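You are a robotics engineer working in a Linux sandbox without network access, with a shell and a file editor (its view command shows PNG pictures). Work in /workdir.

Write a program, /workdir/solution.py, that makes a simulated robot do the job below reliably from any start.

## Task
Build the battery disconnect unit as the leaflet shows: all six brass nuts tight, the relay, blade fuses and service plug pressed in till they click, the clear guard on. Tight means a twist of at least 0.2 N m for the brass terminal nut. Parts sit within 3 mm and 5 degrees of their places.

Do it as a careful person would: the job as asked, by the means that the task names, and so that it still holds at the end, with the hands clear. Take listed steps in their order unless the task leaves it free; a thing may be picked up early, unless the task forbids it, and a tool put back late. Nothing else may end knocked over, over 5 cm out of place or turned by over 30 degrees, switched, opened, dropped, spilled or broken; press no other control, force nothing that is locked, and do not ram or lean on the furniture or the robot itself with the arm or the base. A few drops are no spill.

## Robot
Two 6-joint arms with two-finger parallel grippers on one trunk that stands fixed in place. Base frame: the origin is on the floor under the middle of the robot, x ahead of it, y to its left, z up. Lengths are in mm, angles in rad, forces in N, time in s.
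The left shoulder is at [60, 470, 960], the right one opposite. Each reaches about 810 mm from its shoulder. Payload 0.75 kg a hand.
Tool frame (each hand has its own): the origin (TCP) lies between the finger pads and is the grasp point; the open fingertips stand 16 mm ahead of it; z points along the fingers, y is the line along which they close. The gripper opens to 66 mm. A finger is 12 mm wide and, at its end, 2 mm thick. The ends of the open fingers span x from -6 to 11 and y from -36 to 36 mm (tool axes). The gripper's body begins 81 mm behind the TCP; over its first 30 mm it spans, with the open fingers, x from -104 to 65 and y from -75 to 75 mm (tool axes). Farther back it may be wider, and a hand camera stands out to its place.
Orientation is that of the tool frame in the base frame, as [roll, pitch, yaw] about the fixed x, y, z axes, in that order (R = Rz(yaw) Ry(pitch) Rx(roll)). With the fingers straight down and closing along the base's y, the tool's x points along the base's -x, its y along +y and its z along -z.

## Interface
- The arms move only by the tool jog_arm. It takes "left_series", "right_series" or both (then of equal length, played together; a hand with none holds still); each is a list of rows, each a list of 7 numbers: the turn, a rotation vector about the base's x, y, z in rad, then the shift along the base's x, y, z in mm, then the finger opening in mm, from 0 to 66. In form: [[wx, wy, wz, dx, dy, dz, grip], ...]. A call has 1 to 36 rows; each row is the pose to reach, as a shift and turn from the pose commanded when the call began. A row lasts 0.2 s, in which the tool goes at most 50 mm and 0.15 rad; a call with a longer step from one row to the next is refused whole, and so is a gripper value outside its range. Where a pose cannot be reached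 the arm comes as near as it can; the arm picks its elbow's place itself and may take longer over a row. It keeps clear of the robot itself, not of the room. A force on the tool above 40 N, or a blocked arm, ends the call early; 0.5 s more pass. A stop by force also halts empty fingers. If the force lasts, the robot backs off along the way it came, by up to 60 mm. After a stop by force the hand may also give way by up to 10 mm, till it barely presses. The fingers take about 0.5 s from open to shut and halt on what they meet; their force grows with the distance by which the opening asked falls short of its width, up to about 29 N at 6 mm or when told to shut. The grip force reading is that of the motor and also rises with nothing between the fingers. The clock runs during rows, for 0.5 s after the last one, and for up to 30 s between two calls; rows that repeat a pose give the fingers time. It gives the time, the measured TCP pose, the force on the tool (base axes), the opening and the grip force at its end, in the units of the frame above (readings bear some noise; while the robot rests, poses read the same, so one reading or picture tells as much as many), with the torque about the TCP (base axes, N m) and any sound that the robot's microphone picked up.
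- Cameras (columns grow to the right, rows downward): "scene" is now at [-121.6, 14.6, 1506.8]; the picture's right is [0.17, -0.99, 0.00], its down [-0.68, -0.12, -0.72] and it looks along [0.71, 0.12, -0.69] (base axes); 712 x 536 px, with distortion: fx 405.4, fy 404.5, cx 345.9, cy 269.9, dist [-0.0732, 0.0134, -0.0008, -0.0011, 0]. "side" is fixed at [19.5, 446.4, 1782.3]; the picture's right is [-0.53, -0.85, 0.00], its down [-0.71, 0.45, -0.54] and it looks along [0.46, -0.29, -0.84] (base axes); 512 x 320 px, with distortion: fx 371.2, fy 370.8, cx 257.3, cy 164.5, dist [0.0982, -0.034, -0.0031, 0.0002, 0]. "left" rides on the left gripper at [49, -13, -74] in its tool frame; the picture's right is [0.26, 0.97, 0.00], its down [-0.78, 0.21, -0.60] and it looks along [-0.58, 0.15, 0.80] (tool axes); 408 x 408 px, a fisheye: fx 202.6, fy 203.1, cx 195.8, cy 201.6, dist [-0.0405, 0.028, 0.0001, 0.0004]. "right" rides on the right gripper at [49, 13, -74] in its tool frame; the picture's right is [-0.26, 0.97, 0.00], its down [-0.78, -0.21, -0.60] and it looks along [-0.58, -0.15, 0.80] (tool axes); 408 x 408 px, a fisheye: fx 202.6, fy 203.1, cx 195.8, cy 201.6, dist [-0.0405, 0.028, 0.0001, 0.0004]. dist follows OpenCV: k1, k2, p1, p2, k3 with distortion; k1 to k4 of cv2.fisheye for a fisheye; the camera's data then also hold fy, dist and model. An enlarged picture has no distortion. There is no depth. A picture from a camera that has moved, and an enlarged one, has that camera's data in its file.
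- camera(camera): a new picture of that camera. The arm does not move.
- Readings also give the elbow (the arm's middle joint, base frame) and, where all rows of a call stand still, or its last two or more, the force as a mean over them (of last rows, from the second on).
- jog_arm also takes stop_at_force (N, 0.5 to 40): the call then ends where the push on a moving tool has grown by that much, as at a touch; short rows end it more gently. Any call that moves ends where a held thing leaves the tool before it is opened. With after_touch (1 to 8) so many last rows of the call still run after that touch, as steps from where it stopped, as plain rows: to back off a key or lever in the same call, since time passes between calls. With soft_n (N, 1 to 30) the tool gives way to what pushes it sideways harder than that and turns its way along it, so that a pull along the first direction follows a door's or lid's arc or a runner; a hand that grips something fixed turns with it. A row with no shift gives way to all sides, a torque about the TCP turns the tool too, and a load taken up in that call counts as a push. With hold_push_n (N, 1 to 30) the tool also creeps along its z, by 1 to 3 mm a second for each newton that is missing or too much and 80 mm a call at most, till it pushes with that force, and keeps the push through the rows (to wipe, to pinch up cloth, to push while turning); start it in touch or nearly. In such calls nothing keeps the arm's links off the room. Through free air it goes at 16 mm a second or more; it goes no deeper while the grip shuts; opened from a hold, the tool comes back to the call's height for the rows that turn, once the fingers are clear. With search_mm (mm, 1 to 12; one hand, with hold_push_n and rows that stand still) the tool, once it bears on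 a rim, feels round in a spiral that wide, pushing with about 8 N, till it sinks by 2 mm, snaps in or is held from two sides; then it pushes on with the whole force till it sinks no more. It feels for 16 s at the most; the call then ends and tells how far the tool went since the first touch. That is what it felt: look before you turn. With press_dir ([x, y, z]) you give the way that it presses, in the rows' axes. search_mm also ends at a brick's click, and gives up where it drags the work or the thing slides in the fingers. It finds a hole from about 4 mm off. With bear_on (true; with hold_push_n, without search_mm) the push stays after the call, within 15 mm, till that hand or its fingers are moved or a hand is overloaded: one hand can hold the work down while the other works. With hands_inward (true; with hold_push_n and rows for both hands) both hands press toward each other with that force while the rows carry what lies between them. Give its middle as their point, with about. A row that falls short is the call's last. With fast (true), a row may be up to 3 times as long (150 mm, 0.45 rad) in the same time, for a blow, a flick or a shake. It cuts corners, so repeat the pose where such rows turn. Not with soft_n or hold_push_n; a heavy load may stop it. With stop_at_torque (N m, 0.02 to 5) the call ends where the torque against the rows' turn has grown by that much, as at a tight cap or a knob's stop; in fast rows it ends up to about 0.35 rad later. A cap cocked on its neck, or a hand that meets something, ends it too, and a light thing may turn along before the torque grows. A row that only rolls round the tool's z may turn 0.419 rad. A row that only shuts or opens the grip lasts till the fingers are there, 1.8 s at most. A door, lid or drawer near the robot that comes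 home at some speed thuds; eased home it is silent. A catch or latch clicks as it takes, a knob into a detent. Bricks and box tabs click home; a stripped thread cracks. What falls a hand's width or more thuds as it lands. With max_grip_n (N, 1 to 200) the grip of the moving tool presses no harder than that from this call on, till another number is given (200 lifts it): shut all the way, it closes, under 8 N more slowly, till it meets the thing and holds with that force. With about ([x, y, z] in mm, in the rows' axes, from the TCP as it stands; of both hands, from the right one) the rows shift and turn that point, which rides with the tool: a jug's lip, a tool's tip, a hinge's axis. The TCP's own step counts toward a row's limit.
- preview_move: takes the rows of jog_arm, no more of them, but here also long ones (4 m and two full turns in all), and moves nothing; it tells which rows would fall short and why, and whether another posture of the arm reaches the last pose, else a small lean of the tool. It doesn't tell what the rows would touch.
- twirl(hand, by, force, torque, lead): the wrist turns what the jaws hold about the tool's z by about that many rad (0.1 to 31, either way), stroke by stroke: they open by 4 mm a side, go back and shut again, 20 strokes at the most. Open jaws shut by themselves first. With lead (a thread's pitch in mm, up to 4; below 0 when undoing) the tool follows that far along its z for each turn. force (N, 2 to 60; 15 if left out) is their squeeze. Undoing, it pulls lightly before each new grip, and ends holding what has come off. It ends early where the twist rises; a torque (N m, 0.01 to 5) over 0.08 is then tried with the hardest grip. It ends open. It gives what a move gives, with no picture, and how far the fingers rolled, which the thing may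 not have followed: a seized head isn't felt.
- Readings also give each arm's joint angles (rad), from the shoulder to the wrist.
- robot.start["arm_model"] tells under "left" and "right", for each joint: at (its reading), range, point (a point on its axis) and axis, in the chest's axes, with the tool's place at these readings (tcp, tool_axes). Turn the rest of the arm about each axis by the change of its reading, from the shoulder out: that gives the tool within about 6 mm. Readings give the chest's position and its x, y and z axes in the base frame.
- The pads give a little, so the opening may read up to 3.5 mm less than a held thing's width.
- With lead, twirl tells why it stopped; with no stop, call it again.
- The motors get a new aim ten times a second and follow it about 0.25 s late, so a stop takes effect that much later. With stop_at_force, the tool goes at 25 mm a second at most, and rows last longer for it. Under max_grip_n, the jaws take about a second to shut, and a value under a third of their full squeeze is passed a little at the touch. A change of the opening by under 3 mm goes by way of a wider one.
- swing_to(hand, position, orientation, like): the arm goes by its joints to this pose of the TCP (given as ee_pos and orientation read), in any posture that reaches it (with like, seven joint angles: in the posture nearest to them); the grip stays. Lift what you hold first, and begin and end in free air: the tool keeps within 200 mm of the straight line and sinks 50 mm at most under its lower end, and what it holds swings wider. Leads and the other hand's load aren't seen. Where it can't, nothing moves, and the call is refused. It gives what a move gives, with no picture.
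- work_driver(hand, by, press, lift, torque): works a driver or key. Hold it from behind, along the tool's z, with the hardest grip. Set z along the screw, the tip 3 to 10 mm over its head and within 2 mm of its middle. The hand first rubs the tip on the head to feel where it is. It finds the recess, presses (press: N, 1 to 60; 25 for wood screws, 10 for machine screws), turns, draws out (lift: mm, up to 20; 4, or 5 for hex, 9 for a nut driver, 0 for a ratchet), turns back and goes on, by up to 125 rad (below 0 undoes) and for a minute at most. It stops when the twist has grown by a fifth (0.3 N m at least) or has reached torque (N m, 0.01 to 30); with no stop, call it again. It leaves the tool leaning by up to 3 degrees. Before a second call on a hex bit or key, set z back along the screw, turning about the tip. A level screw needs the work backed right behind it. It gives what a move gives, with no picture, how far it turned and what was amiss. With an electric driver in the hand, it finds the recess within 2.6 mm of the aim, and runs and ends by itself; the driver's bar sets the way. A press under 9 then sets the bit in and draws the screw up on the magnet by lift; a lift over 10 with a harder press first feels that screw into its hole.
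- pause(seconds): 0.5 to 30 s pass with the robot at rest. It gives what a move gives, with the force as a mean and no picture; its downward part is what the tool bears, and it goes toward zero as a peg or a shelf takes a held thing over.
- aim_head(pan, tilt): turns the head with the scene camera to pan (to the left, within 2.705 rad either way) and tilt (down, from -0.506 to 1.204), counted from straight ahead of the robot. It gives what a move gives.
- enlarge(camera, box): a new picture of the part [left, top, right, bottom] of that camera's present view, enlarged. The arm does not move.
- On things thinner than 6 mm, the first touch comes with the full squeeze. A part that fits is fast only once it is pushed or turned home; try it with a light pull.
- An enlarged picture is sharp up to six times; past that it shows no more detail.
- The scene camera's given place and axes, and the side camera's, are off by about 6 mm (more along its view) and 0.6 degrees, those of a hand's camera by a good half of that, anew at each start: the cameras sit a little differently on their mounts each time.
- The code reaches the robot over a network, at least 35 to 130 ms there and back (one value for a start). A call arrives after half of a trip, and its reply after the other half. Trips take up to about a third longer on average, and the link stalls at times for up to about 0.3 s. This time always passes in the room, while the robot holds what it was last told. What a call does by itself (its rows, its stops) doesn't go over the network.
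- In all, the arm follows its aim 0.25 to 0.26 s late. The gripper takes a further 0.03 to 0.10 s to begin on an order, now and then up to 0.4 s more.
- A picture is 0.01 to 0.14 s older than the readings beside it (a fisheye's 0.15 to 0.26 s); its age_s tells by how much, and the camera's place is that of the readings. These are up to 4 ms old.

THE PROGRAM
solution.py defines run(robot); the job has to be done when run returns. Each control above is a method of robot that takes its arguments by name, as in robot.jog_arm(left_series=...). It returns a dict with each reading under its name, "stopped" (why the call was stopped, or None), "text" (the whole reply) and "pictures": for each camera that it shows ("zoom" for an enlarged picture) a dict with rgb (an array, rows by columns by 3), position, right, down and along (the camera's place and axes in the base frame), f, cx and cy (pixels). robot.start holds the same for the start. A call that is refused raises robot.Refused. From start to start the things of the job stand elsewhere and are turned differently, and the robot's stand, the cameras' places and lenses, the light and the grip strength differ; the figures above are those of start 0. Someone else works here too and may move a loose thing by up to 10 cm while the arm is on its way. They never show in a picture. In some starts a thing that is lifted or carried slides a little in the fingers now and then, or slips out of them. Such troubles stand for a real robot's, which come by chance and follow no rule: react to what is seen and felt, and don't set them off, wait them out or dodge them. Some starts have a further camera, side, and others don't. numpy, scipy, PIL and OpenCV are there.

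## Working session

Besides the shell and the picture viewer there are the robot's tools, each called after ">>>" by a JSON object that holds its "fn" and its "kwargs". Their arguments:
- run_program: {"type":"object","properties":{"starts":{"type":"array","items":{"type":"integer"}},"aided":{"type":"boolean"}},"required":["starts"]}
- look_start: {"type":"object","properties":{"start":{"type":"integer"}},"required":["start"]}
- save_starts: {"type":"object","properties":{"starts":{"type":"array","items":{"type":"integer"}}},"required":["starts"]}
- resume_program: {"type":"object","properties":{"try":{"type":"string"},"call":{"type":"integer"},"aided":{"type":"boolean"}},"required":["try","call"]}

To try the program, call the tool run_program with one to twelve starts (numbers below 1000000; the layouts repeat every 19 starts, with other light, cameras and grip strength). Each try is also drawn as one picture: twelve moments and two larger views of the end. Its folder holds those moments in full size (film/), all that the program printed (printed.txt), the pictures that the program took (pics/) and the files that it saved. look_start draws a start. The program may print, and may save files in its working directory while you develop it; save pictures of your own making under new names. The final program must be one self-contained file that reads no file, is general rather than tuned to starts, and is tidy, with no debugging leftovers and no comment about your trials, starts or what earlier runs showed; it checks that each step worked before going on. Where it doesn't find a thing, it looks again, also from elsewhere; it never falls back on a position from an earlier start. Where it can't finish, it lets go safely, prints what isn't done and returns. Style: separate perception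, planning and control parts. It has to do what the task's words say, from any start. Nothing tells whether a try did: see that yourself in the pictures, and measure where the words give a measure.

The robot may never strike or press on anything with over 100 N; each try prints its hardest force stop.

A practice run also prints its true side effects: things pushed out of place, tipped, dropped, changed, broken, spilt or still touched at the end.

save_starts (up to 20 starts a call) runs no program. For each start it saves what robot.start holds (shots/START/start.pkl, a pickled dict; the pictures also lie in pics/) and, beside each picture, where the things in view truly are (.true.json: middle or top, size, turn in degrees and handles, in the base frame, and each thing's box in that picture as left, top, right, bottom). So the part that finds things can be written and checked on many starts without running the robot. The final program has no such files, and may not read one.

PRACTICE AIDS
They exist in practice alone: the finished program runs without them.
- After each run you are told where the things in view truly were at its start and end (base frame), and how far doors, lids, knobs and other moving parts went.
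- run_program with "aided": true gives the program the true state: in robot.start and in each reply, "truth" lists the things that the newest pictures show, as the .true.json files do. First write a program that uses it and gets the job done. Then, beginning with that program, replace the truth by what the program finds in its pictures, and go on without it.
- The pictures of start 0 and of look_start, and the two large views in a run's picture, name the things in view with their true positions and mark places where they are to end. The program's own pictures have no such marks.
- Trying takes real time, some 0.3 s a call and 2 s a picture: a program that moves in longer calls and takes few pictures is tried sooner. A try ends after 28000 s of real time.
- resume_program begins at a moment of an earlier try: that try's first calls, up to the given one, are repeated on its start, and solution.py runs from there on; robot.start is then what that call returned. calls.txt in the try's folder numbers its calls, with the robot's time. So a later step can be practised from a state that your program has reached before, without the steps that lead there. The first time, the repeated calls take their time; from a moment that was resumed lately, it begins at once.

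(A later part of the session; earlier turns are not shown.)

```bash
cd /workdir; cat src/a_geometry.py src/b_kinematics.py
```

```text
import functools
import itertools
import math

import cv2
import numpy as np
from scipy.spatial import ConvexHull
from scipy.spatial.transform import Rotation

# ----------------------------------------------------------------------------
# Geometry (lengths in mm, angles in rad, poses as 4 x 4 matrices)
# ----------------------------------------------------------------------------

DEG = math.pi / 180
UP = np.array([0.0, 0.0, 1.0])


def rot_x(a):
    c, s = math.cos(a), math.sin(a)
    return np.array([[1, 0, 0], [0, c, -s], [0, s, c]])


def rot_y(a):
    c, s = math.cos(a), math.sin(a)
    return np.array([[c, 0, s], [0, 1, 0], [-s, 0, c]])


def rot_z(a):
    c, s = math.cos(a), math.sin(a)
    return np.array([[c, -s, 0], [s, c, 0], [0, 0, 1]])


def rot_exp(w):
    return cv2.Rodrigues(np.asarray(w, float))[0]


def rot_log(R):
    return Rotation.from_matrix(R).as_rotvec()


def norm(v):
    return float(np.linalg.norm(v))


def unit(v):
    v = np.asarray(v, float)
    return v / np.maximum(np.linalg.norm(v, axis=-1, keepdims=True), 1e-12)


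def wrap(a):
    return (a + math.pi) % (2 * math.pi) - math.pi


def make_pose(R=None, p=None):
    T = np.eye(4)
    if R is not None:
        T[:3, :3] = R
    if p is not None:
        T[:3, 3] = p
    return T


def shift(x=0.0, y=0.0, z=0.0):
    return make_pose(None, (x, y, z))


def inverse(T):
    return make_pose(T[:3, :3].T, -T[:3, :3].T @ T[:3, 3])


def apply(T, points):
    return np.asarray(points, float) @ T[:3, :3].T + T[:3, 3]


def nudge(T, step):
    """The pose shifted by step[:3] and turned about its own origin by step[3:] (base axes)."""
    return make_pose(rot_exp(step[3:]) @ T[:3, :3], T[:3, 3] + step[:3])


def difference(T, S):
    """The step that nudges S into T."""
    return np.r_[T[:3, 3] - S[:3, 3], rot_log(T[:3, :3] @ S[:3, :3].T)]


def blend(S, T, share):
    return nudge(S, difference(T, S) * share)


def turned_about(T, R, point):
    return make_pose(R @ T[:3, :3], R @ (T[:3, 3] - point) + point)


def rotation_between(a, b):
    axis = np.cross(a, b)
    if norm(axis) < 1e-9:
        return np.eye(3) if a @ b > 0 else rot_exp(unit(np.cross(a, (0.6, 0.7, 0.4))) * math.pi)
    return rot_exp(unit(axis) * math.atan2(norm(axis), a @ b))


def yaw_of(T):
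    return math.atan2(T[1, 0], T[0, 0])


def tilt_of(T):
    return math.acos(max(-1.0, min(1.0, T[2, 2])))


# ----------------------------------------------------------------------------
# Shapes: every thing is a set of convex pieces
# ----------------------------------------------------------------------------

COLOURS = {
    "bench": (140, 160, 178), "mat": (80, 90, 105), "black": (22, 24, 28), "slate": (66, 72, 86),
    "white": (195, 200, 210), "cream": (180, 182, 170), "steel": (120, 130, 155), "brass": (150, 130, 40),
    "copper": (135, 82, 50), "orange": (200, 95, 30), "red": (160, 25, 35), "yellow": (200, 185, 30),
    "green": (35, 135, 60), "blue": (35, 85, 180), "hole": (0, 0, 0), "finger": (20, 20, 22), "clear": (100, 120, 145),
}
MATERIAL = {name: i for i, name in enumerate(COLOURS)}
MOST_PLANES = 28


class Piece:
    """The convex hull of some points. A mark is a flat piece painted on a face that looks along 'face'."""

    def __init__(self, points, material, face=None, edges=True):
        self.points = np.asarray(points, float)
        self.material = MATERIAL[material]
        self.face = None if face is None else np.asarray(face, float)
        self.has_edges = edges

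    def moved(self, R=np.eye(3), p=(0, 0, 0)):
        self.points = self.points @ R.T + p
        self.face = None if self.face is None else R @ self.face
        return self

    def hull(self):
        """Its planes, and its edges as (point, point, normal, normal)."""
        if self.face is not None:
            n = len(self.points)
            planes = self._planes(ConvexHull(np.vstack([self.points + 0.05 * self.face, self.points - 0.05 * self.face])))[0]
            return planes, [(i, (i + 1) % n, self.face, self.face) for i in range(n)]
        hull = ConvexHull(self.points)
        planes, index = self._planes(hull)
        edges = []
        for k, (simplex, neighbours) in enumerate(zip(hull.simplices, hull.neighbors)):
            for j, other in enumerate(neighbours):
                if index[k] < index[other]:
                    edges.append((simplex[j - 1], simplex[j - 2], planes[index[k], :3], planes[index[other], :3]))
        return planes, edges

    @staticmethod
    def _planes(hull):
        same = np.abs(hull.equations[:, None] - hull.equations[None]).max(-1) < 1e-5
        first, index = np.unique(same.argmax(1), return_inverse=True)
        return hull.equations[first], index


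def box(x, y, z, material, radius=0.0, edges=True):
    """A box between the given bounds, its edges rounded by radius."""
    low, high = np.array([x, y, z], float).T
    signs = np.array(list(itertools.product((-1, 1), repeat=3)))
    middle, half = (low + high) / 2, (high - low) / 2
    if not radius:
        return Piece(middle + signs * half, material, edges=edges)
    cuts = 0.586 * radius * (1 - np.eye(3))
    return Piece(np.vstack([middle + signs * (half - cut) for cut in cuts]), material, edges=edges)


def span(middle, size):
    return middle - size / 2, middle + size / 2


def ring(x, y, z, diameter, sides):
    a = np.arange(sides) * 2 * math.pi / sides
    r = diameter / 2 * (1 if sides == 12 else 1 + (math.pi / sides) ** 2 / 3)
    return np.c_[x + r * np.cos(a), y + r * np.sin(a), np.full(sides, z)]


def drum(x, y, z, diameter, material, top_diameter=None, sides=24):
    """An upright cylinder or cone."""
    return Piece(np.vstack([ring(x, y, z[0], diameter, sides), ring(x, y, z[1], top_diameter or diameter, sides)]), material)


def disc(x, y, z, diameter, material, facing=1):
    return Piece(ring(x, y, z, diameter, 16), material, face=UP * facing)


def patch(x, y, z, material, facing=1):
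    return Piece([(x[0], y[0], z), (x[1], y[0], z), (x[1], y[1], z), (x[0], y[1], z)], material, face=UP * facing)


class Shape:
    """Convex pieces in one frame, prepared for casting rays, finding edges and measuring gaps."""

    def __init__(self, pieces):
        self.pieces = pieces
        self.points = np.vstack([p.points for p in pieces])
        self.material = np.array([p.material for p in pieces])
        self.solid = np.array([p.face is None for p in pieces])
        self.opaque = self.material != MATERIAL["clear"]
        self.low = np.array([p.points.min(0) for p in pieces]) - 0.06
        self.high = np.array([p.points.max(0) for p in pieces]) + 0.06
        self.bounds = np.array([self.low.min(0), self.high.max(0)])
        self.middle = self.bounds.mean(0)
        self.hull = self.points[ConvexHull(self.points).vertices]
        self.radius = float(np.linalg.norm(self.points - self.middle, axis=1).max())
        self.planes = np.zeros((len(pieces), MOST_PLANES, 4), np.float32)
        ends, normals, owners, first = [], [], [], 0
        for k, piece in enumerate(pieces):
            planes, edges = piece.hull()
            self.planes[k] = planes[np.arange(MOST_PLANES) % len(planes)]
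            for i, j, a, b in edges if piece.has_edges else ():
                ends.append((first + i, first + j))
                normals.append((a, b))
                owners.append(k)
            first += len(piece.points)
        ends, owners = np.array(ends, int).reshape(-1, 2), np.array(owners, int)
        # Where two pieces of one material share an edge there is a seam, and nothing to see.
        keys = np.c_[np.round(self.points[ends].sum(1), 2), self.material[owners]]
        _, key, repeats = np.unique(keys, axis=0, return_inverse=True, return_counts=True)
        single = repeats[key.ravel()] == 1
        self.edge_ends, self.edge_owner = ends[single], owners[single]
        self.edge_normals = np.array(normals, float).reshape(-1, 2, 3)[single]
        self.edge_sharp = ((self.edge_normals[:, 0] * self.edge_normals[:, 1]).sum(1) < 0.55) | ~self.solid[self.edge_owner]

    def cast(self, origin, directions):
        """For each ray: how far it goes to the first piece (inf for none), and that piece."""
        far, which = np.full(len(directions), np.inf, np.float32), np.zeros(len(directions), np.int16)
        to_middle = (self.middle - origin).astype(directions.dtype)
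        along = directions @ to_middle
        near = np.flatnonzero((to_middle @ to_middle - along ** 2 < self.radius ** 2) & (along > -self.radius))
        for first in range(0, len(near), 3000):
            some = near[first:first + 3000]
            ray, t, piece = self._hits(origin, directions[some].astype(np.float32))
            far[some[ray]], which[some[ray]] = t, piece
        return far, which

    def _hits(self, origin, d):
        """Each meeting of a ray and a piece, the farthest first."""
        enter, leave = np.float32(0), np.float32(np.inf)
        for axis in range(3):
            scale = 1 / np.where(np.abs(d[:, axis, None]) < 1e-9, np.float32(1e-9), d[:, axis, None])
            a = scale * (self.low[:, axis] - origin[axis]).astype(np.float32)
            b = scale * (self.high[:, axis] - origin[axis]).astype(np.float32)
            enter, leave = np.maximum(enter, np.minimum(a, b)), np.minimum(leave, np.maximum(a, b))
        ray, piece = np.nonzero((enter <= leave) & self.opaque)
        slope = np.einsum("npk,nk->np", self.planes[piece, :, :3], d[ray])
        slope[np.abs(slope) < 1e-9] = 1e-9
        t = -(self.planes[:, :, :3] @ origin + self.planes[:, :, 3]).astype(np.float32)[piece] / slope
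        enter = np.where(slope < 0, t, 0).max(1)
        hit = np.flatnonzero(enter < np.where(slope > 0, t, np.inf).min(1))
        hit = hit[np.argsort(-enter[hit])]
        return ray[hit], enter[hit], piece[hit]

    def cloud(self):
        """Points along the edges of the solid pieces."""
        spacing, points = 2.5 if self.radius < 190 else 12.0, []
        for piece in itertools.compress(self.pieces, self.solid):
            for i, j, _, _ in piece.hull()[1]:
                a, b = piece.points[[i, j]]
                points.append(np.linspace(a, b, int(norm(b - a) / spacing) + 2))
        points = np.vstack([self.hull] + points)
        return points[np.unique(np.floor(points / (0.8 * spacing)), axis=0, return_index=True)[1]]

    def gap(self, points, limit):
        """How far each point lies outside the solid pieces (below 0 inside), up to limit."""
        result = np.full(len(points), float(limit))
        near = np.flatnonzero(((points > self.bounds[0] - limit) & (points < self.bounds[1] + limit)).all(1))
        if len(near):
            p, pieces = points[near], np.flatnonzero(self.solid)
            inside = ((p[:, None] > self.low[pieces] - limit) & (p[:, None] < self.high[pieces] + limit)).all(2)
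            point, piece = np.nonzero(inside)
            planes = self.planes[pieces[piece]]
            np.minimum.at(result, near[point], (np.einsum("npk,nk->np", planes[..., :3], p[point]) + planes[..., 3]).max(1))
        return result


class Frame:
    """A pose that is being estimated, with what is believed of it beforehand."""

    def __init__(self, pose):
        self.pose = pose.copy()
        self.belief = self.weight = self.covariance = None

    def expect(self, shift_mm, turn_rad, pose=None, axes=np.eye(3)):
        """Believe that it lies at this pose (its present one if left out), give or take so much along and about these axes."""
        self.belief, both = (self.pose if pose is None else pose).copy(), np.kron(np.eye(2), axes)
        self.weight = both @ np.diag(1 / np.r_[np.broadcast_to(shift_mm, 3), np.broadcast_to(turn_rad, 3)] ** 2) @ both.T
        return self


class Body(Frame):
    """A shape at a pose."""

    def __init__(self, shape, pose):
        super().__init__(pose)
        self.shape = shape

    def cast(self, origin, directions):
        R = self.pose[:3, :3]
        return self.shape.cast((origin - self.pose[:3, 3]) @ R, directions @ R.astype(directions.dtype))

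    def gap(self, points, limit):
        return self.shape.gap((points - self.pose[:3, 3]) @ self.pose[:3, :3], limit)

    def middle(self):
        return apply(self.pose, self.shape.middle)

    def corners(self):
        return apply(self.pose, self.shape.hull)

    def gap_to(self, other, limit):
        """The gap between two bodies, up to limit."""
        T = inverse(other.pose) @ self.pose
        for a, b, S in ((self, other, T), (other, self, inverse(T))):
            corners = apply(S, a.shape.hull)
            if (corners.min(0) > b.shape.bounds[1] + limit).any() or (corners.max(0) < b.shape.bounds[0] - limit).any():
                return limit
        return min(other.shape.gap(apply(T, self.shape.cloud), limit).min(), self.shape.gap(apply(inverse(T), other.shape.cloud), limit).min())


def cast_rays(bodies, origin, directions):
    """For each ray: the distance to the first thing, its material, and that thing's index (-1 for none)."""
    far = np.full(len(directions), np.inf)
    material, index = np.full(len(directions), MATERIAL["bench"]), np.full(len(directions), -1)
    for k, body in enumerate(bodies):
        t, piece = body.cast(origin, directions)
        nearer = t < far
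        far[nearer], material[nearer], index[nearer] = t[nearer], body.shape.material[piece[nearer]], k
    return far, material, index
from a_geometry import *  # build: drop

# ----------------------------------------------------------------------------
# Kinematics
# ----------------------------------------------------------------------------

SIDES = ("left", "right")
UPPER_ARM, ELBOW_OFFSET, FOREARM, WRIST_TO_TOOL = 300.0, 59.55, 300.0, 199.75
JOINT_RANGE = np.array([[-3.05, 3.05], [-1.81, 1.2217], [0.035, 3.1], [-3.05, 3.05], [-1.83, 2.199], [-3.054, 3.054]])


class Chain:
    """An arm's six joints: waist, shoulder, elbow, forearm roll, wrist pitch, wrist roll."""

    def __init__(self, side):
        self.sign = 1 if side == "right" else -1
        self.shoulder = np.array([60.0, -470.0 * self.sign, 960.0])

    def links(self, q):
        """The poses of the upper arm (at the shoulder), the forearm (at the wrist) and the tool."""
        upper = rot_z(self.sign * q[0]) @ rot_y(q[1])
        fore = upper @ rot_y(q[2]) @ rot_z(self.sign * q[3])
        tool = fore @ rot_y(q[4]) @ rot_z(self.sign * q[5])
        wrist = self.shoulder + upper @ (ELBOW_OFFSET, 0, UPPER_ARM) + FOREARM * fore[:, 2]
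        return make_pose(upper, self.shoulder), make_pose(fore, wrist), make_pose(tool, wrist + WRIST_TO_TOOL * tool[:, 2])

    def pose(self, q):
        return self.links(q)[2]

    def jacobian(self, q):
        upper, fore, tool = self.links(q)
        elbow, wrist = apply(upper, (ELBOW_OFFSET, 0, UPPER_ARM)), fore[:3, 3]
        axes = np.array([self.sign * UP, upper[:3, 1], upper[:3, 1], self.sign * fore[:3, 2], fore[:3, 1], self.sign * tool[:3, 2]])
        pivots = np.array([self.shoulder, self.shoulder, elbow, wrist, wrist, wrist])
        return np.vstack([np.cross(axes, tool[:3, 3] - pivots).T, axes.T])

    def solve(self, poses):
        """The joint angles (elbow up, wrist bent forward) for one pose or an array of poses."""
        R = poses[..., :3, :3]
        x, y, z = np.moveaxis(poses[..., :3, 3] - WRIST_TO_TOOL * R[..., 2] - self.shoulder, -1, 0)
        waist, out = np.arctan2(y, x), np.hypot(x, y)
        upper, kink = math.hypot(UPPER_ARM, ELBOW_OFFSET), math.atan2(ELBOW_OFFSET, UPPER_ARM)
        reach = np.clip(np.hypot(out, z), 50.0, upper + FOREARM)
        bend = np.arccos(np.clip((reach ** 2 - upper ** 2 - FOREARM ** 2) / (2 * upper * FOREARM), -1, 1))
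        shoulder = np.arctan2(out, z) - np.arctan2(FOREARM * np.sin(bend), upper + FOREARM * np.cos(bend)) - kink
        slope = (shoulder + bend + kink)[..., None]
        outward = np.cos(waist)[..., None] * R[..., 0, :] + np.sin(waist)[..., None] * R[..., 1, :]
        across = np.cos(waist)[..., None] * R[..., 1, :] - np.sin(waist)[..., None] * R[..., 0, :]
        under = np.cos(slope) * outward - np.sin(slope) * R[..., 2, :]
        along = np.sin(slope) * outward + np.cos(slope) * R[..., 2, :]
        return np.stack([self.sign * waist, shoulder, bend + kink, self.sign * np.arctan2(across[..., 2], under[..., 2]),
                         np.arccos(np.clip(along[..., 2], -1, 1)), self.sign * np.arctan2(along[..., 1], -along[..., 0])], -1)


def joint_slack(q):
    """How far (rad) postures are from the joints' limits, a stretched elbow and a straight wrist; below 0 they are of no use."""
    low = np.array([-2.0, -1.2, 0.55, -2.2, 0.22, JOINT_RANGE[5, 0] + 0.03])
    high = np.array([2.0, JOINT_RANGE[1, 1] - 0.025, 2.7, 2.2, JOINT_RANGE[4, 1] - 0.04, JOINT_RANGE[5, 1] - 0.03])
    return np.minimum(q - low, high - q).min(-1)


def tool_axes(tilt, heading, yaw):
    """A tool that points down, its x along yaw, then is tilted so that the fingers point toward heading."""
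    return rot_exp(tilt * np.array([math.sin(heading), -math.cos(heading), 0])) @ rot_z(yaw) @ rot_x(math.pi)


class Calibration:
    """What the readings of one arm leave out: offsets of its joints, of its foot and of its camera on the hand."""

    SPREAD = np.r_[np.array([1.2, 0.6, 0.5, 2.5, 1.5, 3.0]) * DEG, [8.0] * 3, [0.7 * DEG] * 3, [2.0] * 3, [0.3 * DEG] * 3]
    SCATTER = np.r_[[0.3] * 3, [0.07 * DEG] * 3]

    def __init__(self, chain, camera):
        """camera: the camera's stated pose in the tool frame."""
        self.chain, self.camera = chain, camera
        self.offsets = np.zeros(18)
        self.covariance = np.diag(self.SPREAD ** 2)
        self.sightings = []

    def foot(self, offsets=None):
        step = (self.offsets if offsets is None else offsets)[6:12]
        return nudge(shift(*self.chain.shoulder), step) @ shift(*-self.chain.shoulder)

    def links(self, q):
        foot = self.foot()
        return [foot @ link for link in self.chain.links(q + self.offsets[:6])]

    def pose(self, q):
        """Where the tool truly is at the joint readings q."""
        return self.links(q)[2]

    def solve(self, poses):
        """The joint readings at which the tool truly is at these poses."""
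        return self.chain.solve(inverse(self.foot()) @ poses) - self.offsets[:6]

    def mount(self):
        """The camera's true pose in the tool frame."""
        return nudge(self.camera, self.offsets[12:])

    def _eye(self, q, offsets):
        return self.foot(offsets) @ self.chain.pose(q + offsets[:6]) @ nudge(self.camera, offsets[12:])

    def _slopes(self, q):
        eye = self._eye(q, self.offsets)
        steps = np.diag(self.SPREAD * 1e-3)
        return eye, np.array([difference(self._eye(q, self.offsets + step), eye) for step in steps]).T / np.diag(steps)

    def doubt(self, q):
        """The covariance of the camera's pose at the joint readings q."""
        J = self._slopes(q)[1]
        return J @ self.covariance @ J.T + np.diag(self.SCATTER ** 2)

    def learn(self, q, eye, covariance):
        """Takes in that the camera was seen to be at the pose eye. Sightings that disagree with the rest count little."""
        self.sightings.append((q, eye, np.linalg.inv(covariance + np.diag(self.SCATTER ** 2))))
        for doubting in (False, False, True, True, True):
            H = np.diag(1 / self.SPREAD ** 2)
            b = -H @ self.offsets
            for angles, seen, weight in self.sightings:
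                expected, J = self._slopes(angles)
                miss = difference(seen, expected)
                weight = weight / (1 + doubting * (miss @ weight @ miss) / 15)
                H, b = H + J.T @ weight @ J, b + J.T @ weight @ miss
            self.covariance = np.linalg.inv(H)
            self.offsets = self.offsets + self.covariance @ b

    def misses(self):
        return np.array([difference(seen, self._eye(q, self.offsets)) for q, seen, _ in self.sightings])
```

```bash
cd /workdir; cat src/c_fitting.py src/d_models.py
```

```text
from a_geometry import *  # build: drop

# ----------------------------------------------------------------------------
# Perception: fitting shapes to the edges in pictures
# ----------------------------------------------------------------------------

LOG_COLOURS = np.log(np.array(list(COLOURS.values()), float) + 12)
PROFILE = 12    # an edge is sought this many steps to either side
PEAKS = 4       # candidates kept for each edge point


class Picture:
    """A picture with its lens. Its camera rides on a frame, at the pose 'mount' in it."""

    def __init__(self, shot, frame=None, mount=None):
        self.rgb = np.asarray(shot["rgb"])
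        self.size = np.array(self.rgb.shape[1::-1])
        self.focal = np.array([shot["f"], shot.get("fy", shot["f"])], float)
        self.centre = np.array([shot["cx"], shot["cy"]], float) - 0.5
        self.model = shot.get("model")
        self.dist = np.asarray(shot.get("dist", np.zeros(5)), float)
        self.frame = frame or Frame(self.stated_pose(shot))
        self.mount = np.eye(4) if mount is None else mount
        self._blurred = {}

    @staticmethod
    def stated_pose(shot):
        u, _, v = np.linalg.svd(np.array([shot["right"], shot["down"], shot["along"]], float).T)
        return make_pose(u @ v, shot["position"])

    @property
    def pose(self):
        return self.frame.pose @ self.mount

    def project(self, points):
        """Pixels of points in the base frame."""
        p = apply(inverse(self.pose), points)
        if self.model == "fisheye":
            r = np.maximum(np.hypot(p[..., 0], p[..., 1]), 1e-9)
            a = np.arctan2(r, p[..., 2])
            xy = p[..., :2] * (a * np.polyval(np.r_[self.dist[::-1], 1], a * a) / r)[..., None]
        else:
            xy = p[..., :2] / np.maximum(p[..., 2:], 1.0)
            if self.model:
                k1, k2, p1, p2, k3 = self.dist
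                x, y = xy[..., 0], xy[..., 1]
                r2 = np.minimum(x * x + y * y, 2.0)
                k = 1 + r2 * (k1 + r2 * (k2 + r2 * k3))
                xy = np.stack([x * k + 2 * p1 * x * y + p2 * (r2 + 2 * x * x), y * k + p1 * (r2 + 2 * y * y) + 2 * p2 * x * y], -1)
        return xy * self.focal + self.centre

    def rays(self, pixels):
        """Directions, in the base frame, of the rays through pixels."""
        xy = (np.asarray(pixels, float).reshape(-1, 2) - self.centre) / self.focal
        if self.model == "fisheye":
            r = np.maximum(np.linalg.norm(xy, axis=1), 1e-9)
            a = r
            for _ in range(6):
                a = r / np.polyval(np.r_[self.dist[::-1], 1], a * a)
            d = np.c_[xy * (np.sin(a) / r)[:, None], np.cos(a)]
        else:
            if self.model:
                xy = cv2.undistortPoints(xy[:, None], np.eye(3), self.dist)[:, 0]
            d = unit(np.c_[xy, np.ones(len(xy))])
        return d @ self.pose[:3, :3].T

    def on_level(self, pixels, z):
        """Where the rays through pixels meet the height z."""
        d, origin = self.rays(pixels), self.pose[:3, 3]
        return origin + d * ((z - origin[2]) / np.minimum(d[:, 2], -1e-3))[:, None]

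    def contains(self, pixels, margin=0.0):
        inside = ((pixels > margin) & (pixels < self.size - 1 - margin)).all(-1)
        if self.model == "fisheye":
            inside &= np.linalg.norm((pixels - self.centre) / self.focal, axis=-1) < 0.95
        return inside

    def sample(self, pixels, step=1):
        """Colours at pixels (rows x columns x 2), smoothed to suit samples that lie step apart."""
        if step not in self._blurred:
            self._blurred[step] = cv2.GaussianBlur(self.rgb, (0, 0), 0.5 * step) if step > 1 else self.rgb
        return cv2.remap(self._blurred[step], pixels.astype(np.float32), None, cv2.INTER_LINEAR,
                         borderMode=cv2.BORDER_REPLICATE).astype(np.float32)


class Edges:
    """Points on the visible edges of one body in one picture, and the picture's edges near each."""

    def __init__(self, picture, body, scene, step, most=400):
        self.picture, self.body, self.step = picture, body, step
        self._choose(scene, most)
        self.count = len(self.local)
        if self.count:
            self._search()

    def _choose(self, scene, most):
        picture, shape, T = self.picture, self.body.shape, self.body.pose
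        eye = picture.pose[:3, 3]
        ends = shape.points[shape.edge_ends]
        sight = unit(apply(inverse(T), eye) - ends.mean(1))
        facing = np.einsum("ekj,ej->ek", shape.edge_normals, sight)
        edge = np.flatnonzero(((facing[:, 0] > 0) != (facing[:, 1] > 0)) | (shape.edge_sharp & (facing.max(1) > 0.05)))
        # Long edges are cut up, so that only what lies in the picture uses up samples.
        cuts = np.ceil(np.linalg.norm(ends[edge, 1] - ends[edge, 0], axis=1) / 12).astype(int)
        start = (np.arange(cuts.sum()) - np.repeat(np.cumsum(cuts) - cuts, cuts)) / np.repeat(cuts, cuts)
        edge, width = np.repeat(edge, cuts), 1 / np.repeat(cuts, cuts)
        way = ends[edge, 1] - ends[edge, 0]
        a = picture.project(apply(T, ends[edge, 0] + way * start[:, None]))
        b = picture.project(apply(T, ends[edge, 0] + way * (start + width)[:, None]))
        length = np.linalg.norm(b - a, axis=1) * picture.contains((a + b) / 2)
        length *= np.where(width < 0.2, 0.5, 1.0)
        total = np.cumsum(length)
        count = int(min(1.5 * most, total[-1] / (2.5 * self.step))) if len(total) else 0
        self.local = np.zeros((0, 3))
        if count < 1:
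            return
        at = (np.arange(count) + 0.5) * total[-1] / count
        k = np.searchsorted(total, at)
        share = start[k] + width[k] * (1 - (total[k] - at) / length[k])
        edge, tangent = edge[k], unit(b[k] - a[k])
        local = ends[edge, 0] + way[k] * share[:, None]
        pixels = picture.project(apply(T, local))
        normal = np.c_[-tangent[:, 1], tangent[:, 0]]
        lifted = apply(T, local + 0.15 * unit(shape.edge_normals[edge].sum(1))) - eye
        beside = np.vstack([pixels - 1.5 * self.step * normal, pixels + 1.5 * self.step * normal])
        far, material, _ = cast_rays(scene, eye, np.vstack([unit(lifted), picture.rays(beside)]))
        distance = np.linalg.norm(lifted, axis=1)
        sides = material[count:].reshape(2, count)
        keep = (far[:count] > distance - 0.3) & picture.contains(pixels, 4 * self.step)
        keep &= (sides != MATERIAL["black"]).any(0)
        keep &= ~((sides == MATERIAL["finger"]) & (far[count:].reshape(2, count) < distance)).any(0)
        self.edge, self.share, self.local = edge[keep], share[keep], local[keep]
        self.pixels, self.normal, self.sides = pixels[keep], normal[keep], sides[:, keep]
        self.noise = np.hypot(0.35 * self.step, 0.12 * picture.focal[0] / distance[keep])

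    def _search(self):
        reach = PROFILE + 3
        line = self.pixels[:, None] + np.arange(-reach, reach + 1)[None, :, None] * self.step * self.normal[:, None]
        along = (self.normal[:, ::-1] * (1, -1) * self.step)[:, None]
        colour = sum(self.picture.sample(line + k * along, self.step) for k in (-1, 0, 1)) / 3
        slope = np.linalg.norm(colour[:, 2:] - colour[:, :-2], axis=2)
        before, here, after = slope[:, 1:-3], slope[:, 2:-2], slope[:, 3:-1]
        logs = np.log(colour + 12)
        change = (logs[:, 4:-2] + logs[:, 5:-1] - logs[:, 2:-4] - logs[:, 1:-5]) / 2
        seen_light = change.mean(2)
        seen_hue = change - seen_light[..., None]
        wanted = LOG_COLOURS[self.sides[1]] - LOG_COLOURS[self.sides[0]]
        light = wanted.mean(1)
        hue = wanted - light[:, None]
        light = np.sign(light) * np.clip(np.abs(light) - 0.45, 0, 0.6)
        size = np.hypot(light, np.linalg.norm(hue, axis=1))
        known = (size > 0.2) & (self.sides != MATERIAL["hole"]).all(0)
        signed = (seen_light * light[:, None] + np.einsum("npk,nk->np", seen_hue, hue)) / np.maximum(size, 1e-6)[:, None]
        strength = np.maximum(np.where(known[:, None], signed, np.linalg.norm(change, axis=2) * 0.6) - 0.03, 0)
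        self.worth = np.where(known, 1.0, 0.5)
        score = strength / (strength + 0.15) * here / (here + 6) * ((here > before) & (here >= after))
        score *= self.picture.contains(line[:, 3:-3], 2)
        best = np.argsort(-score, axis=1)[:, :PEAKS]
        fine = 0.5 * (after - before) / np.maximum(2 * here - before - after, 1e-6)
        self.offsets = (best - PROFILE + np.clip(np.take_along_axis(fine, best, 1), -0.5, 0.5)) * self.step
        self.scores = np.take_along_axis(score, best, 1)

    def moved(self):
        """How far each point has gone along its normal since it was chosen, in pixels."""
        return ((self.picture.project(apply(self.body.pose, self.local)) - self.pixels) * self.normal).sum(1)

    def gradients(self):
        """The points in the base frame, and the pixels that each goes along its normal for each mm."""
        points = apply(self.body.pose, self.local)
        pixels = self.picture.project(points[None] + 0.1 * np.vstack([np.zeros(3), np.eye(3)])[:, None])
        return points, (((pixels[1:] - pixels[0]) * self.normal).sum(2) / 0.1).T

    def match(self, moved, width):
        """For each point, the miss to its likeliest candidate, and how well that one fits (0 to 1)."""
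        miss = self.offsets - moved[:, None]
        fit = self.scores * np.exp(-0.5 * (miss / (width * self.noise[:, None])) ** 2)
        best = fit.argmax(1)[:, None]
        return np.take_along_axis(miss, best, 1)[:, 0], np.take_along_axis(fit, best, 1)[:, 0]

    def support(self):
        """The worth of the points that lie on an edge of the picture, and the worth of all of them."""
        if not self.count:
            return 0.0, 0.0
        return float(self.match(self.moved(), 2.0)[1] @ self.worth), float(self.worth.sum())


class Fit:
    """Moves the free frames (bodies, cameras) till the bodies' edges lie on those of the pictures."""

    SHARE = 0.25    # neighbouring edge points err alike, so each counts as a part of a measurement

    def __init__(self, pairs, free, scene, most=400):
        """pairs: (picture, body); scene: the bodies that may hide edges, or a function that gives them for a picture."""
        self.pairs, self.free, self.most = pairs, free, most
        self.scene = scene if callable(scene) else lambda picture: scene
        self.edges = []
        self.prior = np.zeros((6 * len(free),) * 2)
        for k, frame in enumerate(free):
            self.prior[6 * k:6 * k + 6, 6 * k:6 * k + 6] = frame.weight

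    def run(self, steps=(2, 1), search=False, at=None):
        """steps: how coarsely each round looks, in pixels, or in mm at the point 'at'."""
        for k, step in enumerate(steps):
            pixels = {p: step if at is None else max(1, round(step * p.focal[0] / norm(at - p.pose[:3, 3]))) for p, _ in self.pairs}
            self.edges = [e for e in (Edges(p, b, self.scene(p), pixels[p], self.most) for p, b in self.pairs) if e.count]
            if not self.edges:
                break
            searched = search and k == 0
            if searched:
                self._search()
            self._descend((5, 3, 2) if searched else (12, 8, 5, 3, 2) if k == 0 else (6, 4, 2.5, 2))
        return self

    def quality(self, body=None, picture=None):
        """The share of edge points that were found, and how many there are."""
        chosen = [e.support() for e in self.edges if body in (None, e.body) and picture in (None, e.picture)]
        found, total = np.sum(chosen, 0) if chosen else (0, 0)
        return found / max(total, 1e-6), total

    def _jacobian(self, edges):
        points, g = edges.gradients()
        J = np.zeros((edges.count, len(self.prior)))
        for k, frame in enumerate(self.free):
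            sign = (frame is edges.body) - (frame is edges.picture.frame)
            if sign:
                J[:, 6 * k:6 * k + 6] = sign * np.c_[g, np.cross(points - frame.pose[:3, 3], g)]
        return J

    def _strain(self):
        return np.concatenate([difference(f.belief, f.pose) for f in self.free])

    def _move(self, step):
        for k, frame in enumerate(self.free):
            frame.pose = nudge(frame.pose, step[6 * k:6 * k + 6])

    def _search(self, tries=500):
        """Draws poses from the belief, and narrows down on those under which most edges are found."""
        random = np.random.default_rng(0)
        J = np.vstack([self._jacobian(e) / e.step for e in self.edges])
        offsets = np.vstack([e.offsets / e.step for e in self.edges])
        scores = np.vstack([e.scores * e.worth[:, None] for e in self.edges])
        some = np.linspace(0, len(J) - 1, min(len(J), 250)).astype(int)
        J, offsets, scores = J[some], offsets[some], scores[some]
        grid = np.arange(-2 * PROFILE - 4, 2 * PROFILE + 5) / 2
        root = np.linalg.cholesky(np.linalg.inv(self.prior))
        strain, parents = self._strain(), np.zeros((1, len(root)))
        for spread, width in ((1.0, 2.0), (0.5, 1.5), (0.25, 1.0), (0.12, 0.8)):
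            table = (scores[:, None] * np.exp(-0.5 * ((offsets[:, None] - grid[None, :, None]) / width) ** 2)).max(2)
            steps = parents[random.integers(len(parents), size=tries)] + spread * random.standard_normal((tries, len(root))) @ root.T
            steps = np.vstack([parents, steps])
            cell = np.clip(np.rint(2 * (steps @ J.T - grid[0])).astype(int), 0, len(grid) - 1)
            merit = table[np.arange(len(J)), cell].mean(1) - 0.003 * (((steps - strain) @ self.prior) * (steps - strain)).sum(1)
            parents = steps[np.argsort(-merit)[:12]]
        self._move(parents[0])

    def _descend(self, widths):
        jacobians = [self._jacobian(e) for e in self.edges]
        moved = [e.moved() for e in self.edges]
        strain, step = self._strain(), np.zeros(len(self.prior))
        for width in np.repeat(widths, 2):
            H, b = self.prior.copy(), self.prior @ (strain - step)
            for edges, J, start in zip(self.edges, jacobians, moved):
                miss, fit = edges.match(start + J @ step, width)
                w = self.SHARE * edges.worth * fit / (edges.noise * max(1, width / 3)) ** 2
                H += (J * w[:, None]).T @ J
                b += J.T @ (w * miss)
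            step += np.linalg.solve(H, b)
        self._move(step)
        covariance = np.linalg.inv(H)
        for k, frame in enumerate(self.free):
            frame.covariance = covariance[6 * k:6 * k + 6, 6 * k:6 * k + 6]
from a_geometry import *  # build: drop

# ----------------------------------------------------------------------------
# The things of the job, as the leaflet shows them
# ----------------------------------------------------------------------------
# The chassis' frame: x to the right, y to the back, z up from the bench.

FLOOR = 16.0                        # the top of the chassis' plate
POST_X, POST_Y = (-95.0, 0.0, 95.0), (0.0, 72.0)
POST_TOP, STUD_TOP = (62.2, 59.2, 59.2), (75.2, 75.2, 72.2)
BAR = 3.0                           # the thickness of a terminal bar
SOCKET_Y = -75.0
FUSE_X = {"yellow": 14.0, "green": 40.0, "blue": 66.0}
MAT = 8.0                           # the thickness of a kit's mat


def chassis_pieces():
    pieces = [box(span(0, 256.5), span(0, 209.5), (-3.8, 11), "steel"), box(span(0, 267.6), span(0, 217.6), (11, FLOOR), "black", 1.5)]
    pieces += [box(span(0, 267.6), y, (13, 25.8), "black", 1.5) for y in ((-37, -32), (103.8, 108.8))]
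    pieces += [box(span(x, 5), (-37, 108.8), (13, 25.8), "black", 1.5) for x in (-131.3, 131.3)]
    for y, colour in zip(POST_Y, ("white", "red")):
        for x, top, stud in zip(POST_X, POST_TOP, STUD_TOP):
            pieces += [drum(x, y, (FLOOR, 25.9), 24.3, colour), drum(x, y, (25.9, 31.3), 24.3, colour, 19.5),
                       drum(x, y, (31.3, top - 13.7), 19.5, colour), drum(x, y, (top - 13.7, top - 7.2), 19.5, colour, 24.3),
                       drum(x, y, (top - 7.2, top), 24.3, colour), disc(x, y, top, 17.7, "brass"),
                       drum(x, y, (top, stud), 6.8, "steel", sides=16)]
    pieces += [box(span(x, 15.4), span(36, 13.4), (FLOOR, 41.6), "slate") for x in (-112.1, 112.1)]
    pieces += [box(span(-26, 29.5), span(SOCKET_Y, 29.5), (FLOOR, 31.5), "slate"), patch(span(-26, 7.2), span(SOCKET_Y, 19.1), 31.5, "hole")]
    for colour, x in FUSE_X.items():
        pieces += [box(span(x, 13.7), span(SOCKET_Y, 32.5), (FLOOR, 31.5), "slate"), patch(span(x, 4.1), span(SOCKET_Y, 23.2), 31.5, "hole"),
                   patch(span(x, 14), span(-99, 10), FLOOR, colour)]
    pieces += [box(span(108, 27.9), span(SOCKET_Y, 51.9), (FLOOR, 35.5), "orange"), patch(span(108, 11), span(SOCKET_Y, 37), 35.5, "hole")]
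    return pieces + [drum(x, SOCKET_Y, (FLOOR, 26.4), 2.6, "steel", sides=8) for x in (-122.1, -62.1)]


def left_tray_pieces():
    holders = [box(span(x, 23.4), span(y, 9.6), (MAT, 23.2), "black") for x in (-80, 80) for y in (-26.3, -12.7)]
    return [box(span(0, 278.5), span(0, 329.5), (-3, MAT), "mat", 2.0)] + holders


def right_tray_pieces():
    pieces = [box(span(0, 279), span(0, 330.3), (-3, MAT), "mat", 2.6)]
    for x in (-104, -32, 32, 104):
        pieces += [box(span(x, 7.6), span(40.7, 29.4), (MAT, 22.3), "black")]
        pieces += [box(span(x, 7.6), span(y, 4.6), (22.3, 25.3), "black") for y in (28.3, 53.1)]
    pieces += [box(span(0, 33.8), span(-34.7, 33.8), (MAT, 21.6), "black"), box(span(80, 29.7), span(-34.7, 55.7), (MAT, 26.7), "black")]
    return pieces + [box(span(x, 17.8), span(-109.7, 35.7), (MAT, 21.6), "black") for x in (-70, 0, 70)]


def drilled_bar(length, width, z, material, pitch=95.0, bore=9.5):
    holes = [disc(x, 0, level, bore, "hole", facing) for x in span(0, pitch) for level, facing in zip(z, (-1, 1))]
    return [box(span(0, length), span(0, width), z, material)] + holes


def contactor_pieces():
    return [drum(0, 0, (0, 36.2), 41.3, "black"), drum(0, 0, (36.2, 50), 41.5, "cream")] + drilled_bar(118.7, 19.5, (44, 47), "copper")


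def sensor_pieces():
    pieces = [box(span(0, 39.4), span(0, 29.8), span(0, 22), "blue", 2.0), patch(span(0, 16.1), span(0, 10.4), 11, "black")]
    return pieces + drilled_bar(118.7, 19.7, span(-3.8, BAR), "copper")


def main_fuse_pieces():
    rings = (((-5.4, 5.4), 25.8, "red"), ((-25.8, -17.3), 26.1, "steel"), ((-17.3, -5.4), 25.6, "white"),
             ((5.4, 17.3), 25.6, "white"), ((17.3, 25.8), 26.1, "steel"))
    return [drum(0, 0, *r).moved(rot_y(math.pi / 2)) for r in rings] + drilled_bar(118.6, 19.7, span(0, BAR), "steel")


def nut_pieces():
    return [drum(0, 0, (5, 16), 27.7, "brass", sides=12), drum(0, 0, (0, 5), 17, "steel"), disc(0, 0, 16, 8.6, "hole"), disc(0, 0, 0, 8.6, "hole", -1)]


def resistor_pieces():
    return [box(span(0, 47.8), span(0, 13.7), (2, 17.4), "brass")] + drilled_bar(72, 17.9, (0, 2), "brass", 60.0, 5.8)


def blades(thickness, inner, outer, length, material):
    return [box(span(0, thickness), y, (0, length), material) for y in ((-outer, -inner), (inner, outer))]


def relay_pieces():
    pieces = [box(span(0, 27.7), span(0, 27.7), (10.8, 37), "white", 2.2), patch(span(0, 18), span(0, 18), 37, "black")]
    return pieces + blades(6, 1.5, 8.7, 10.8, "steel")


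def blade_fuse_pieces(colour):
    pieces = [box(span(0, 7.2), span(0, 28.7), (11.8, 30.2), colour), box(span(0, 8.2), span(0, 28.8), (30.2, 33.8), colour)]
    return pieces + blades(2.6, 2.9, 10.8, 11.8, "steel")


def plug_pieces():
    pieces = [box(span(0, 23.7), span(0, 47.6), (15.8, 35.8), "orange", 3.2), box(span(0, 13.8), span(0, 39.5), (32.8, 55.8), "orange", 3.2)]
    slots = [Piece([(x, y, z) for y, z in ((-11.7, 43), (11.7, 43), (11.7, 49), (-11.7, 49))], "black", face=(np.sign(x), 0, 0)) for x in span(0, 13.8)]
    return pieces + slots + blades(9.8, 4.3, 17.9, 15.8, "copper")


def barrier_pieces():
    return [box(span(0, 223.7), span(0, 3), (0, 64), "cream")]


def guard_top_pieces():
    signs = [Piece([(s * 58.1, s * 14.9, 73.9), (s * 92, s * 14.9, 73.9), (s * 75, -s * 14.9, 73.9)], "yellow", face=UP) for s in (-1, 1)]
    return signs + [box(span(0, 69.6), span(0, 16), (73.6, 94), "orange", 3.0)]


def guard_pieces():
    pieces = guard_top_pieces() + [box(span(0, 254), span(0, 134), (71, 73.8), "clear", edges=False)]
    for z, material, thickness in (((11.5, 16.6), "orange", 0.2), ((67.6, 72.6), "orange", 0.2), ((0, 71), "clear", 3.0)):
        for s in (-1, 1):
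            pieces += [box(span(0, 254.9), sorted((s * 67.5, s * (67.5 - thickness))), z, material, edges=material != "clear"),
                       box(sorted((s * 127.45, s * (127.45 - thickness))), span(0, 135), z, material, edges=material != "clear")]
    return pieces


def finger_pieces(side):
    """A finger of the shut hand, in the tool frame. The inner faces meet at the tips and part toward the palm."""
    sections = ((16, -2.5, 8.5, 0, 1.5), (-40, -23, 23, 6.3, 27), (-53, -27, 31, 7.8, 28), (-60, -25, 31, 8, 28), (-74, -18, 23, 8, 28))
    return [Piece([(x, side * y, z) for z, x0, x1, y0, y1 in pair for x in (x0, x1) for y in (y0, y1)], "finger", edges=False)
            for pair in zip(sections, sections[1:])]


def palm_pieces(side):
    """The rest of the hand: the rail, the wrist, the big camera on its bracket and the small camera."""
    boxes = (((-34, 34), (-76, 76), (-98, -76)), ((-32, 32), (-30, 30), (-215, -98)), ((-104, -30), (-23, 23), (-130, -81)),
             ((32, 66), span(13 if side == "right" else -13, 26), (-98, -66)))
    return [box(*bounds, material, edges=False) for bounds, material in zip(boxes, ["finger"] * 3 + ["clear"])]


FINGER_SHAPES = {side: Shape(finger_pieces(side)) for side in (-1, 1)}
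PALM_SHAPES = {side: Shape(palm_pieces(side)) for side in ("left", "right")}
FOREARM_SHAPE = Shape([box((-35, 35), (-45, 45), (-320, 30), "finger", edges=False)])
UPPER_ARM_SHAPE = Shape([box((-35, 35), (-45, 45), (0, 320), "finger", edges=False), box((0, 95), (-45, 45), (265, 335), "finger", edges=False)])


def hand_bodies(side, T, opening):
    return [Body(PALM_SHAPES[side], T)] + [Body(shape, T @ shift(y=s * opening / 2)) for s, shape in FINGER_SHAPES.items()]


HALF_TURN = rot_z(math.pi)
X_AXIS, Y_AXIS = np.eye(3)[:2]


class Kind:
    """A kind of thing.

    marks: the materials by which it is sought, each with the radius in which it shows.
    turns: the rotations that leave it as it is.  level: it only ever stands upright.
    plain: the pieces that show their colours plainly, if not all do.
    """

    def __init__(self, name, pieces, marks=(), count=1, turns=(HALF_TURN,), level=False, plain=None, weight=0.3):
        self.name, self.shape, self.marks, self.count, self.level = name, Shape(pieces), marks, count, level
        self.weight = weight
        self.plain = Shape(plain) if plain else self.shape
        self.turns = np.array([np.eye(3), *turns])

    def look_alikes(self, T):
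        """Other poses in which its main piece has the same outline."""
        low, high = self.shape.low[0], self.shape.high[0]
        flips = [rot_x(math.pi), rot_y(math.pi)] + [rot_z(math.pi / 2)] * int(abs((high - low) @ (1, -1, 0)) < 1)
        known, poses = list(self.turns), []
        for R in flips:
            if not self.level and min(norm(R - turn) for turn in known) > 0.1:
                known += list(R @ self.turns)
                poses.append(T @ turned_about(np.eye(4), R, (low + high) / 2))
        return poses

    def nearest(self, T, S):
        """Of the poses that are the same as T by its symmetry, the one nearest to S."""
        return T @ make_pose(self.turns[np.einsum("ij,sij->s", S[:3, :3], T[:3, :3] @ self.turns).argmax()])

    def off(self, T, S):
        """How far two of its poses are apart (mm and rad), allowing for its symmetry."""
        return norm(apply(T, self.shape.middle) - apply(S, self.shape.middle)), norm(difference(self.nearest(T, S), S)[3:])


CHASSIS = Kind("chassis", chassis_pieces(), (("orange", 12), ("red", 90)), turns=(), level=True)
TRAYS = (Kind("left mat", left_tray_pieces()), Kind("right mat", right_tray_pieces()))
CONTACTOR = Kind("contactor", contactor_pieces(), (("cream", 10), ("copper", 30), ("black", 25)), count=2, weight=1.2)
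SENSOR = Kind("current sensor", sensor_pieces(), (("blue", 10), ("copper", 30)))
MAIN_FUSE = Kind("main fuse", main_fuse_pieces(), (("red", 6), ("white", 12)), turns=(HALF_TURN, rot_x(math.pi), rot_y(math.pi)))
NUT = Kind("nut", nut_pieces(), (("brass", 7),), count=6, turns=[rot_z(k * 30 * DEG) for k in range(1, 12)])
BARRIER = Kind("barrier plate", barrier_pieces(), (("cream", 22),), level=True)
RELAY = Kind("relay", relay_pieces(), (("white", 10), ("black", 14)))
RESISTOR = Kind("resistor", resistor_pieces(), (("brass", 10),))
BLADE_FUSES = [Kind(colour + " blade fuse", blade_fuse_pieces(colour), ((colour, 7),)) for colour in FUSE_X]
GUARD = Kind("guard", guard_pieces(), (("orange", 12), ("yellow", 70)), level=True, plain=guard_top_pieces())
PLUG = Kind("service plug", plug_pieces(), (("orange", 12),))
PARTS = [CONTACTOR, SENSOR, MAIN_FUSE, NUT, BARRIER, RELAY, RESISTOR, *BLADE_FUSES, GUARD, PLUG]


class Thing(Body):
    def __init__(self, kind, pose):
        super().__init__(kind.shape, pose)
        self.kind = kind
        self.place = None       # its place on the chassis, once it is there
```

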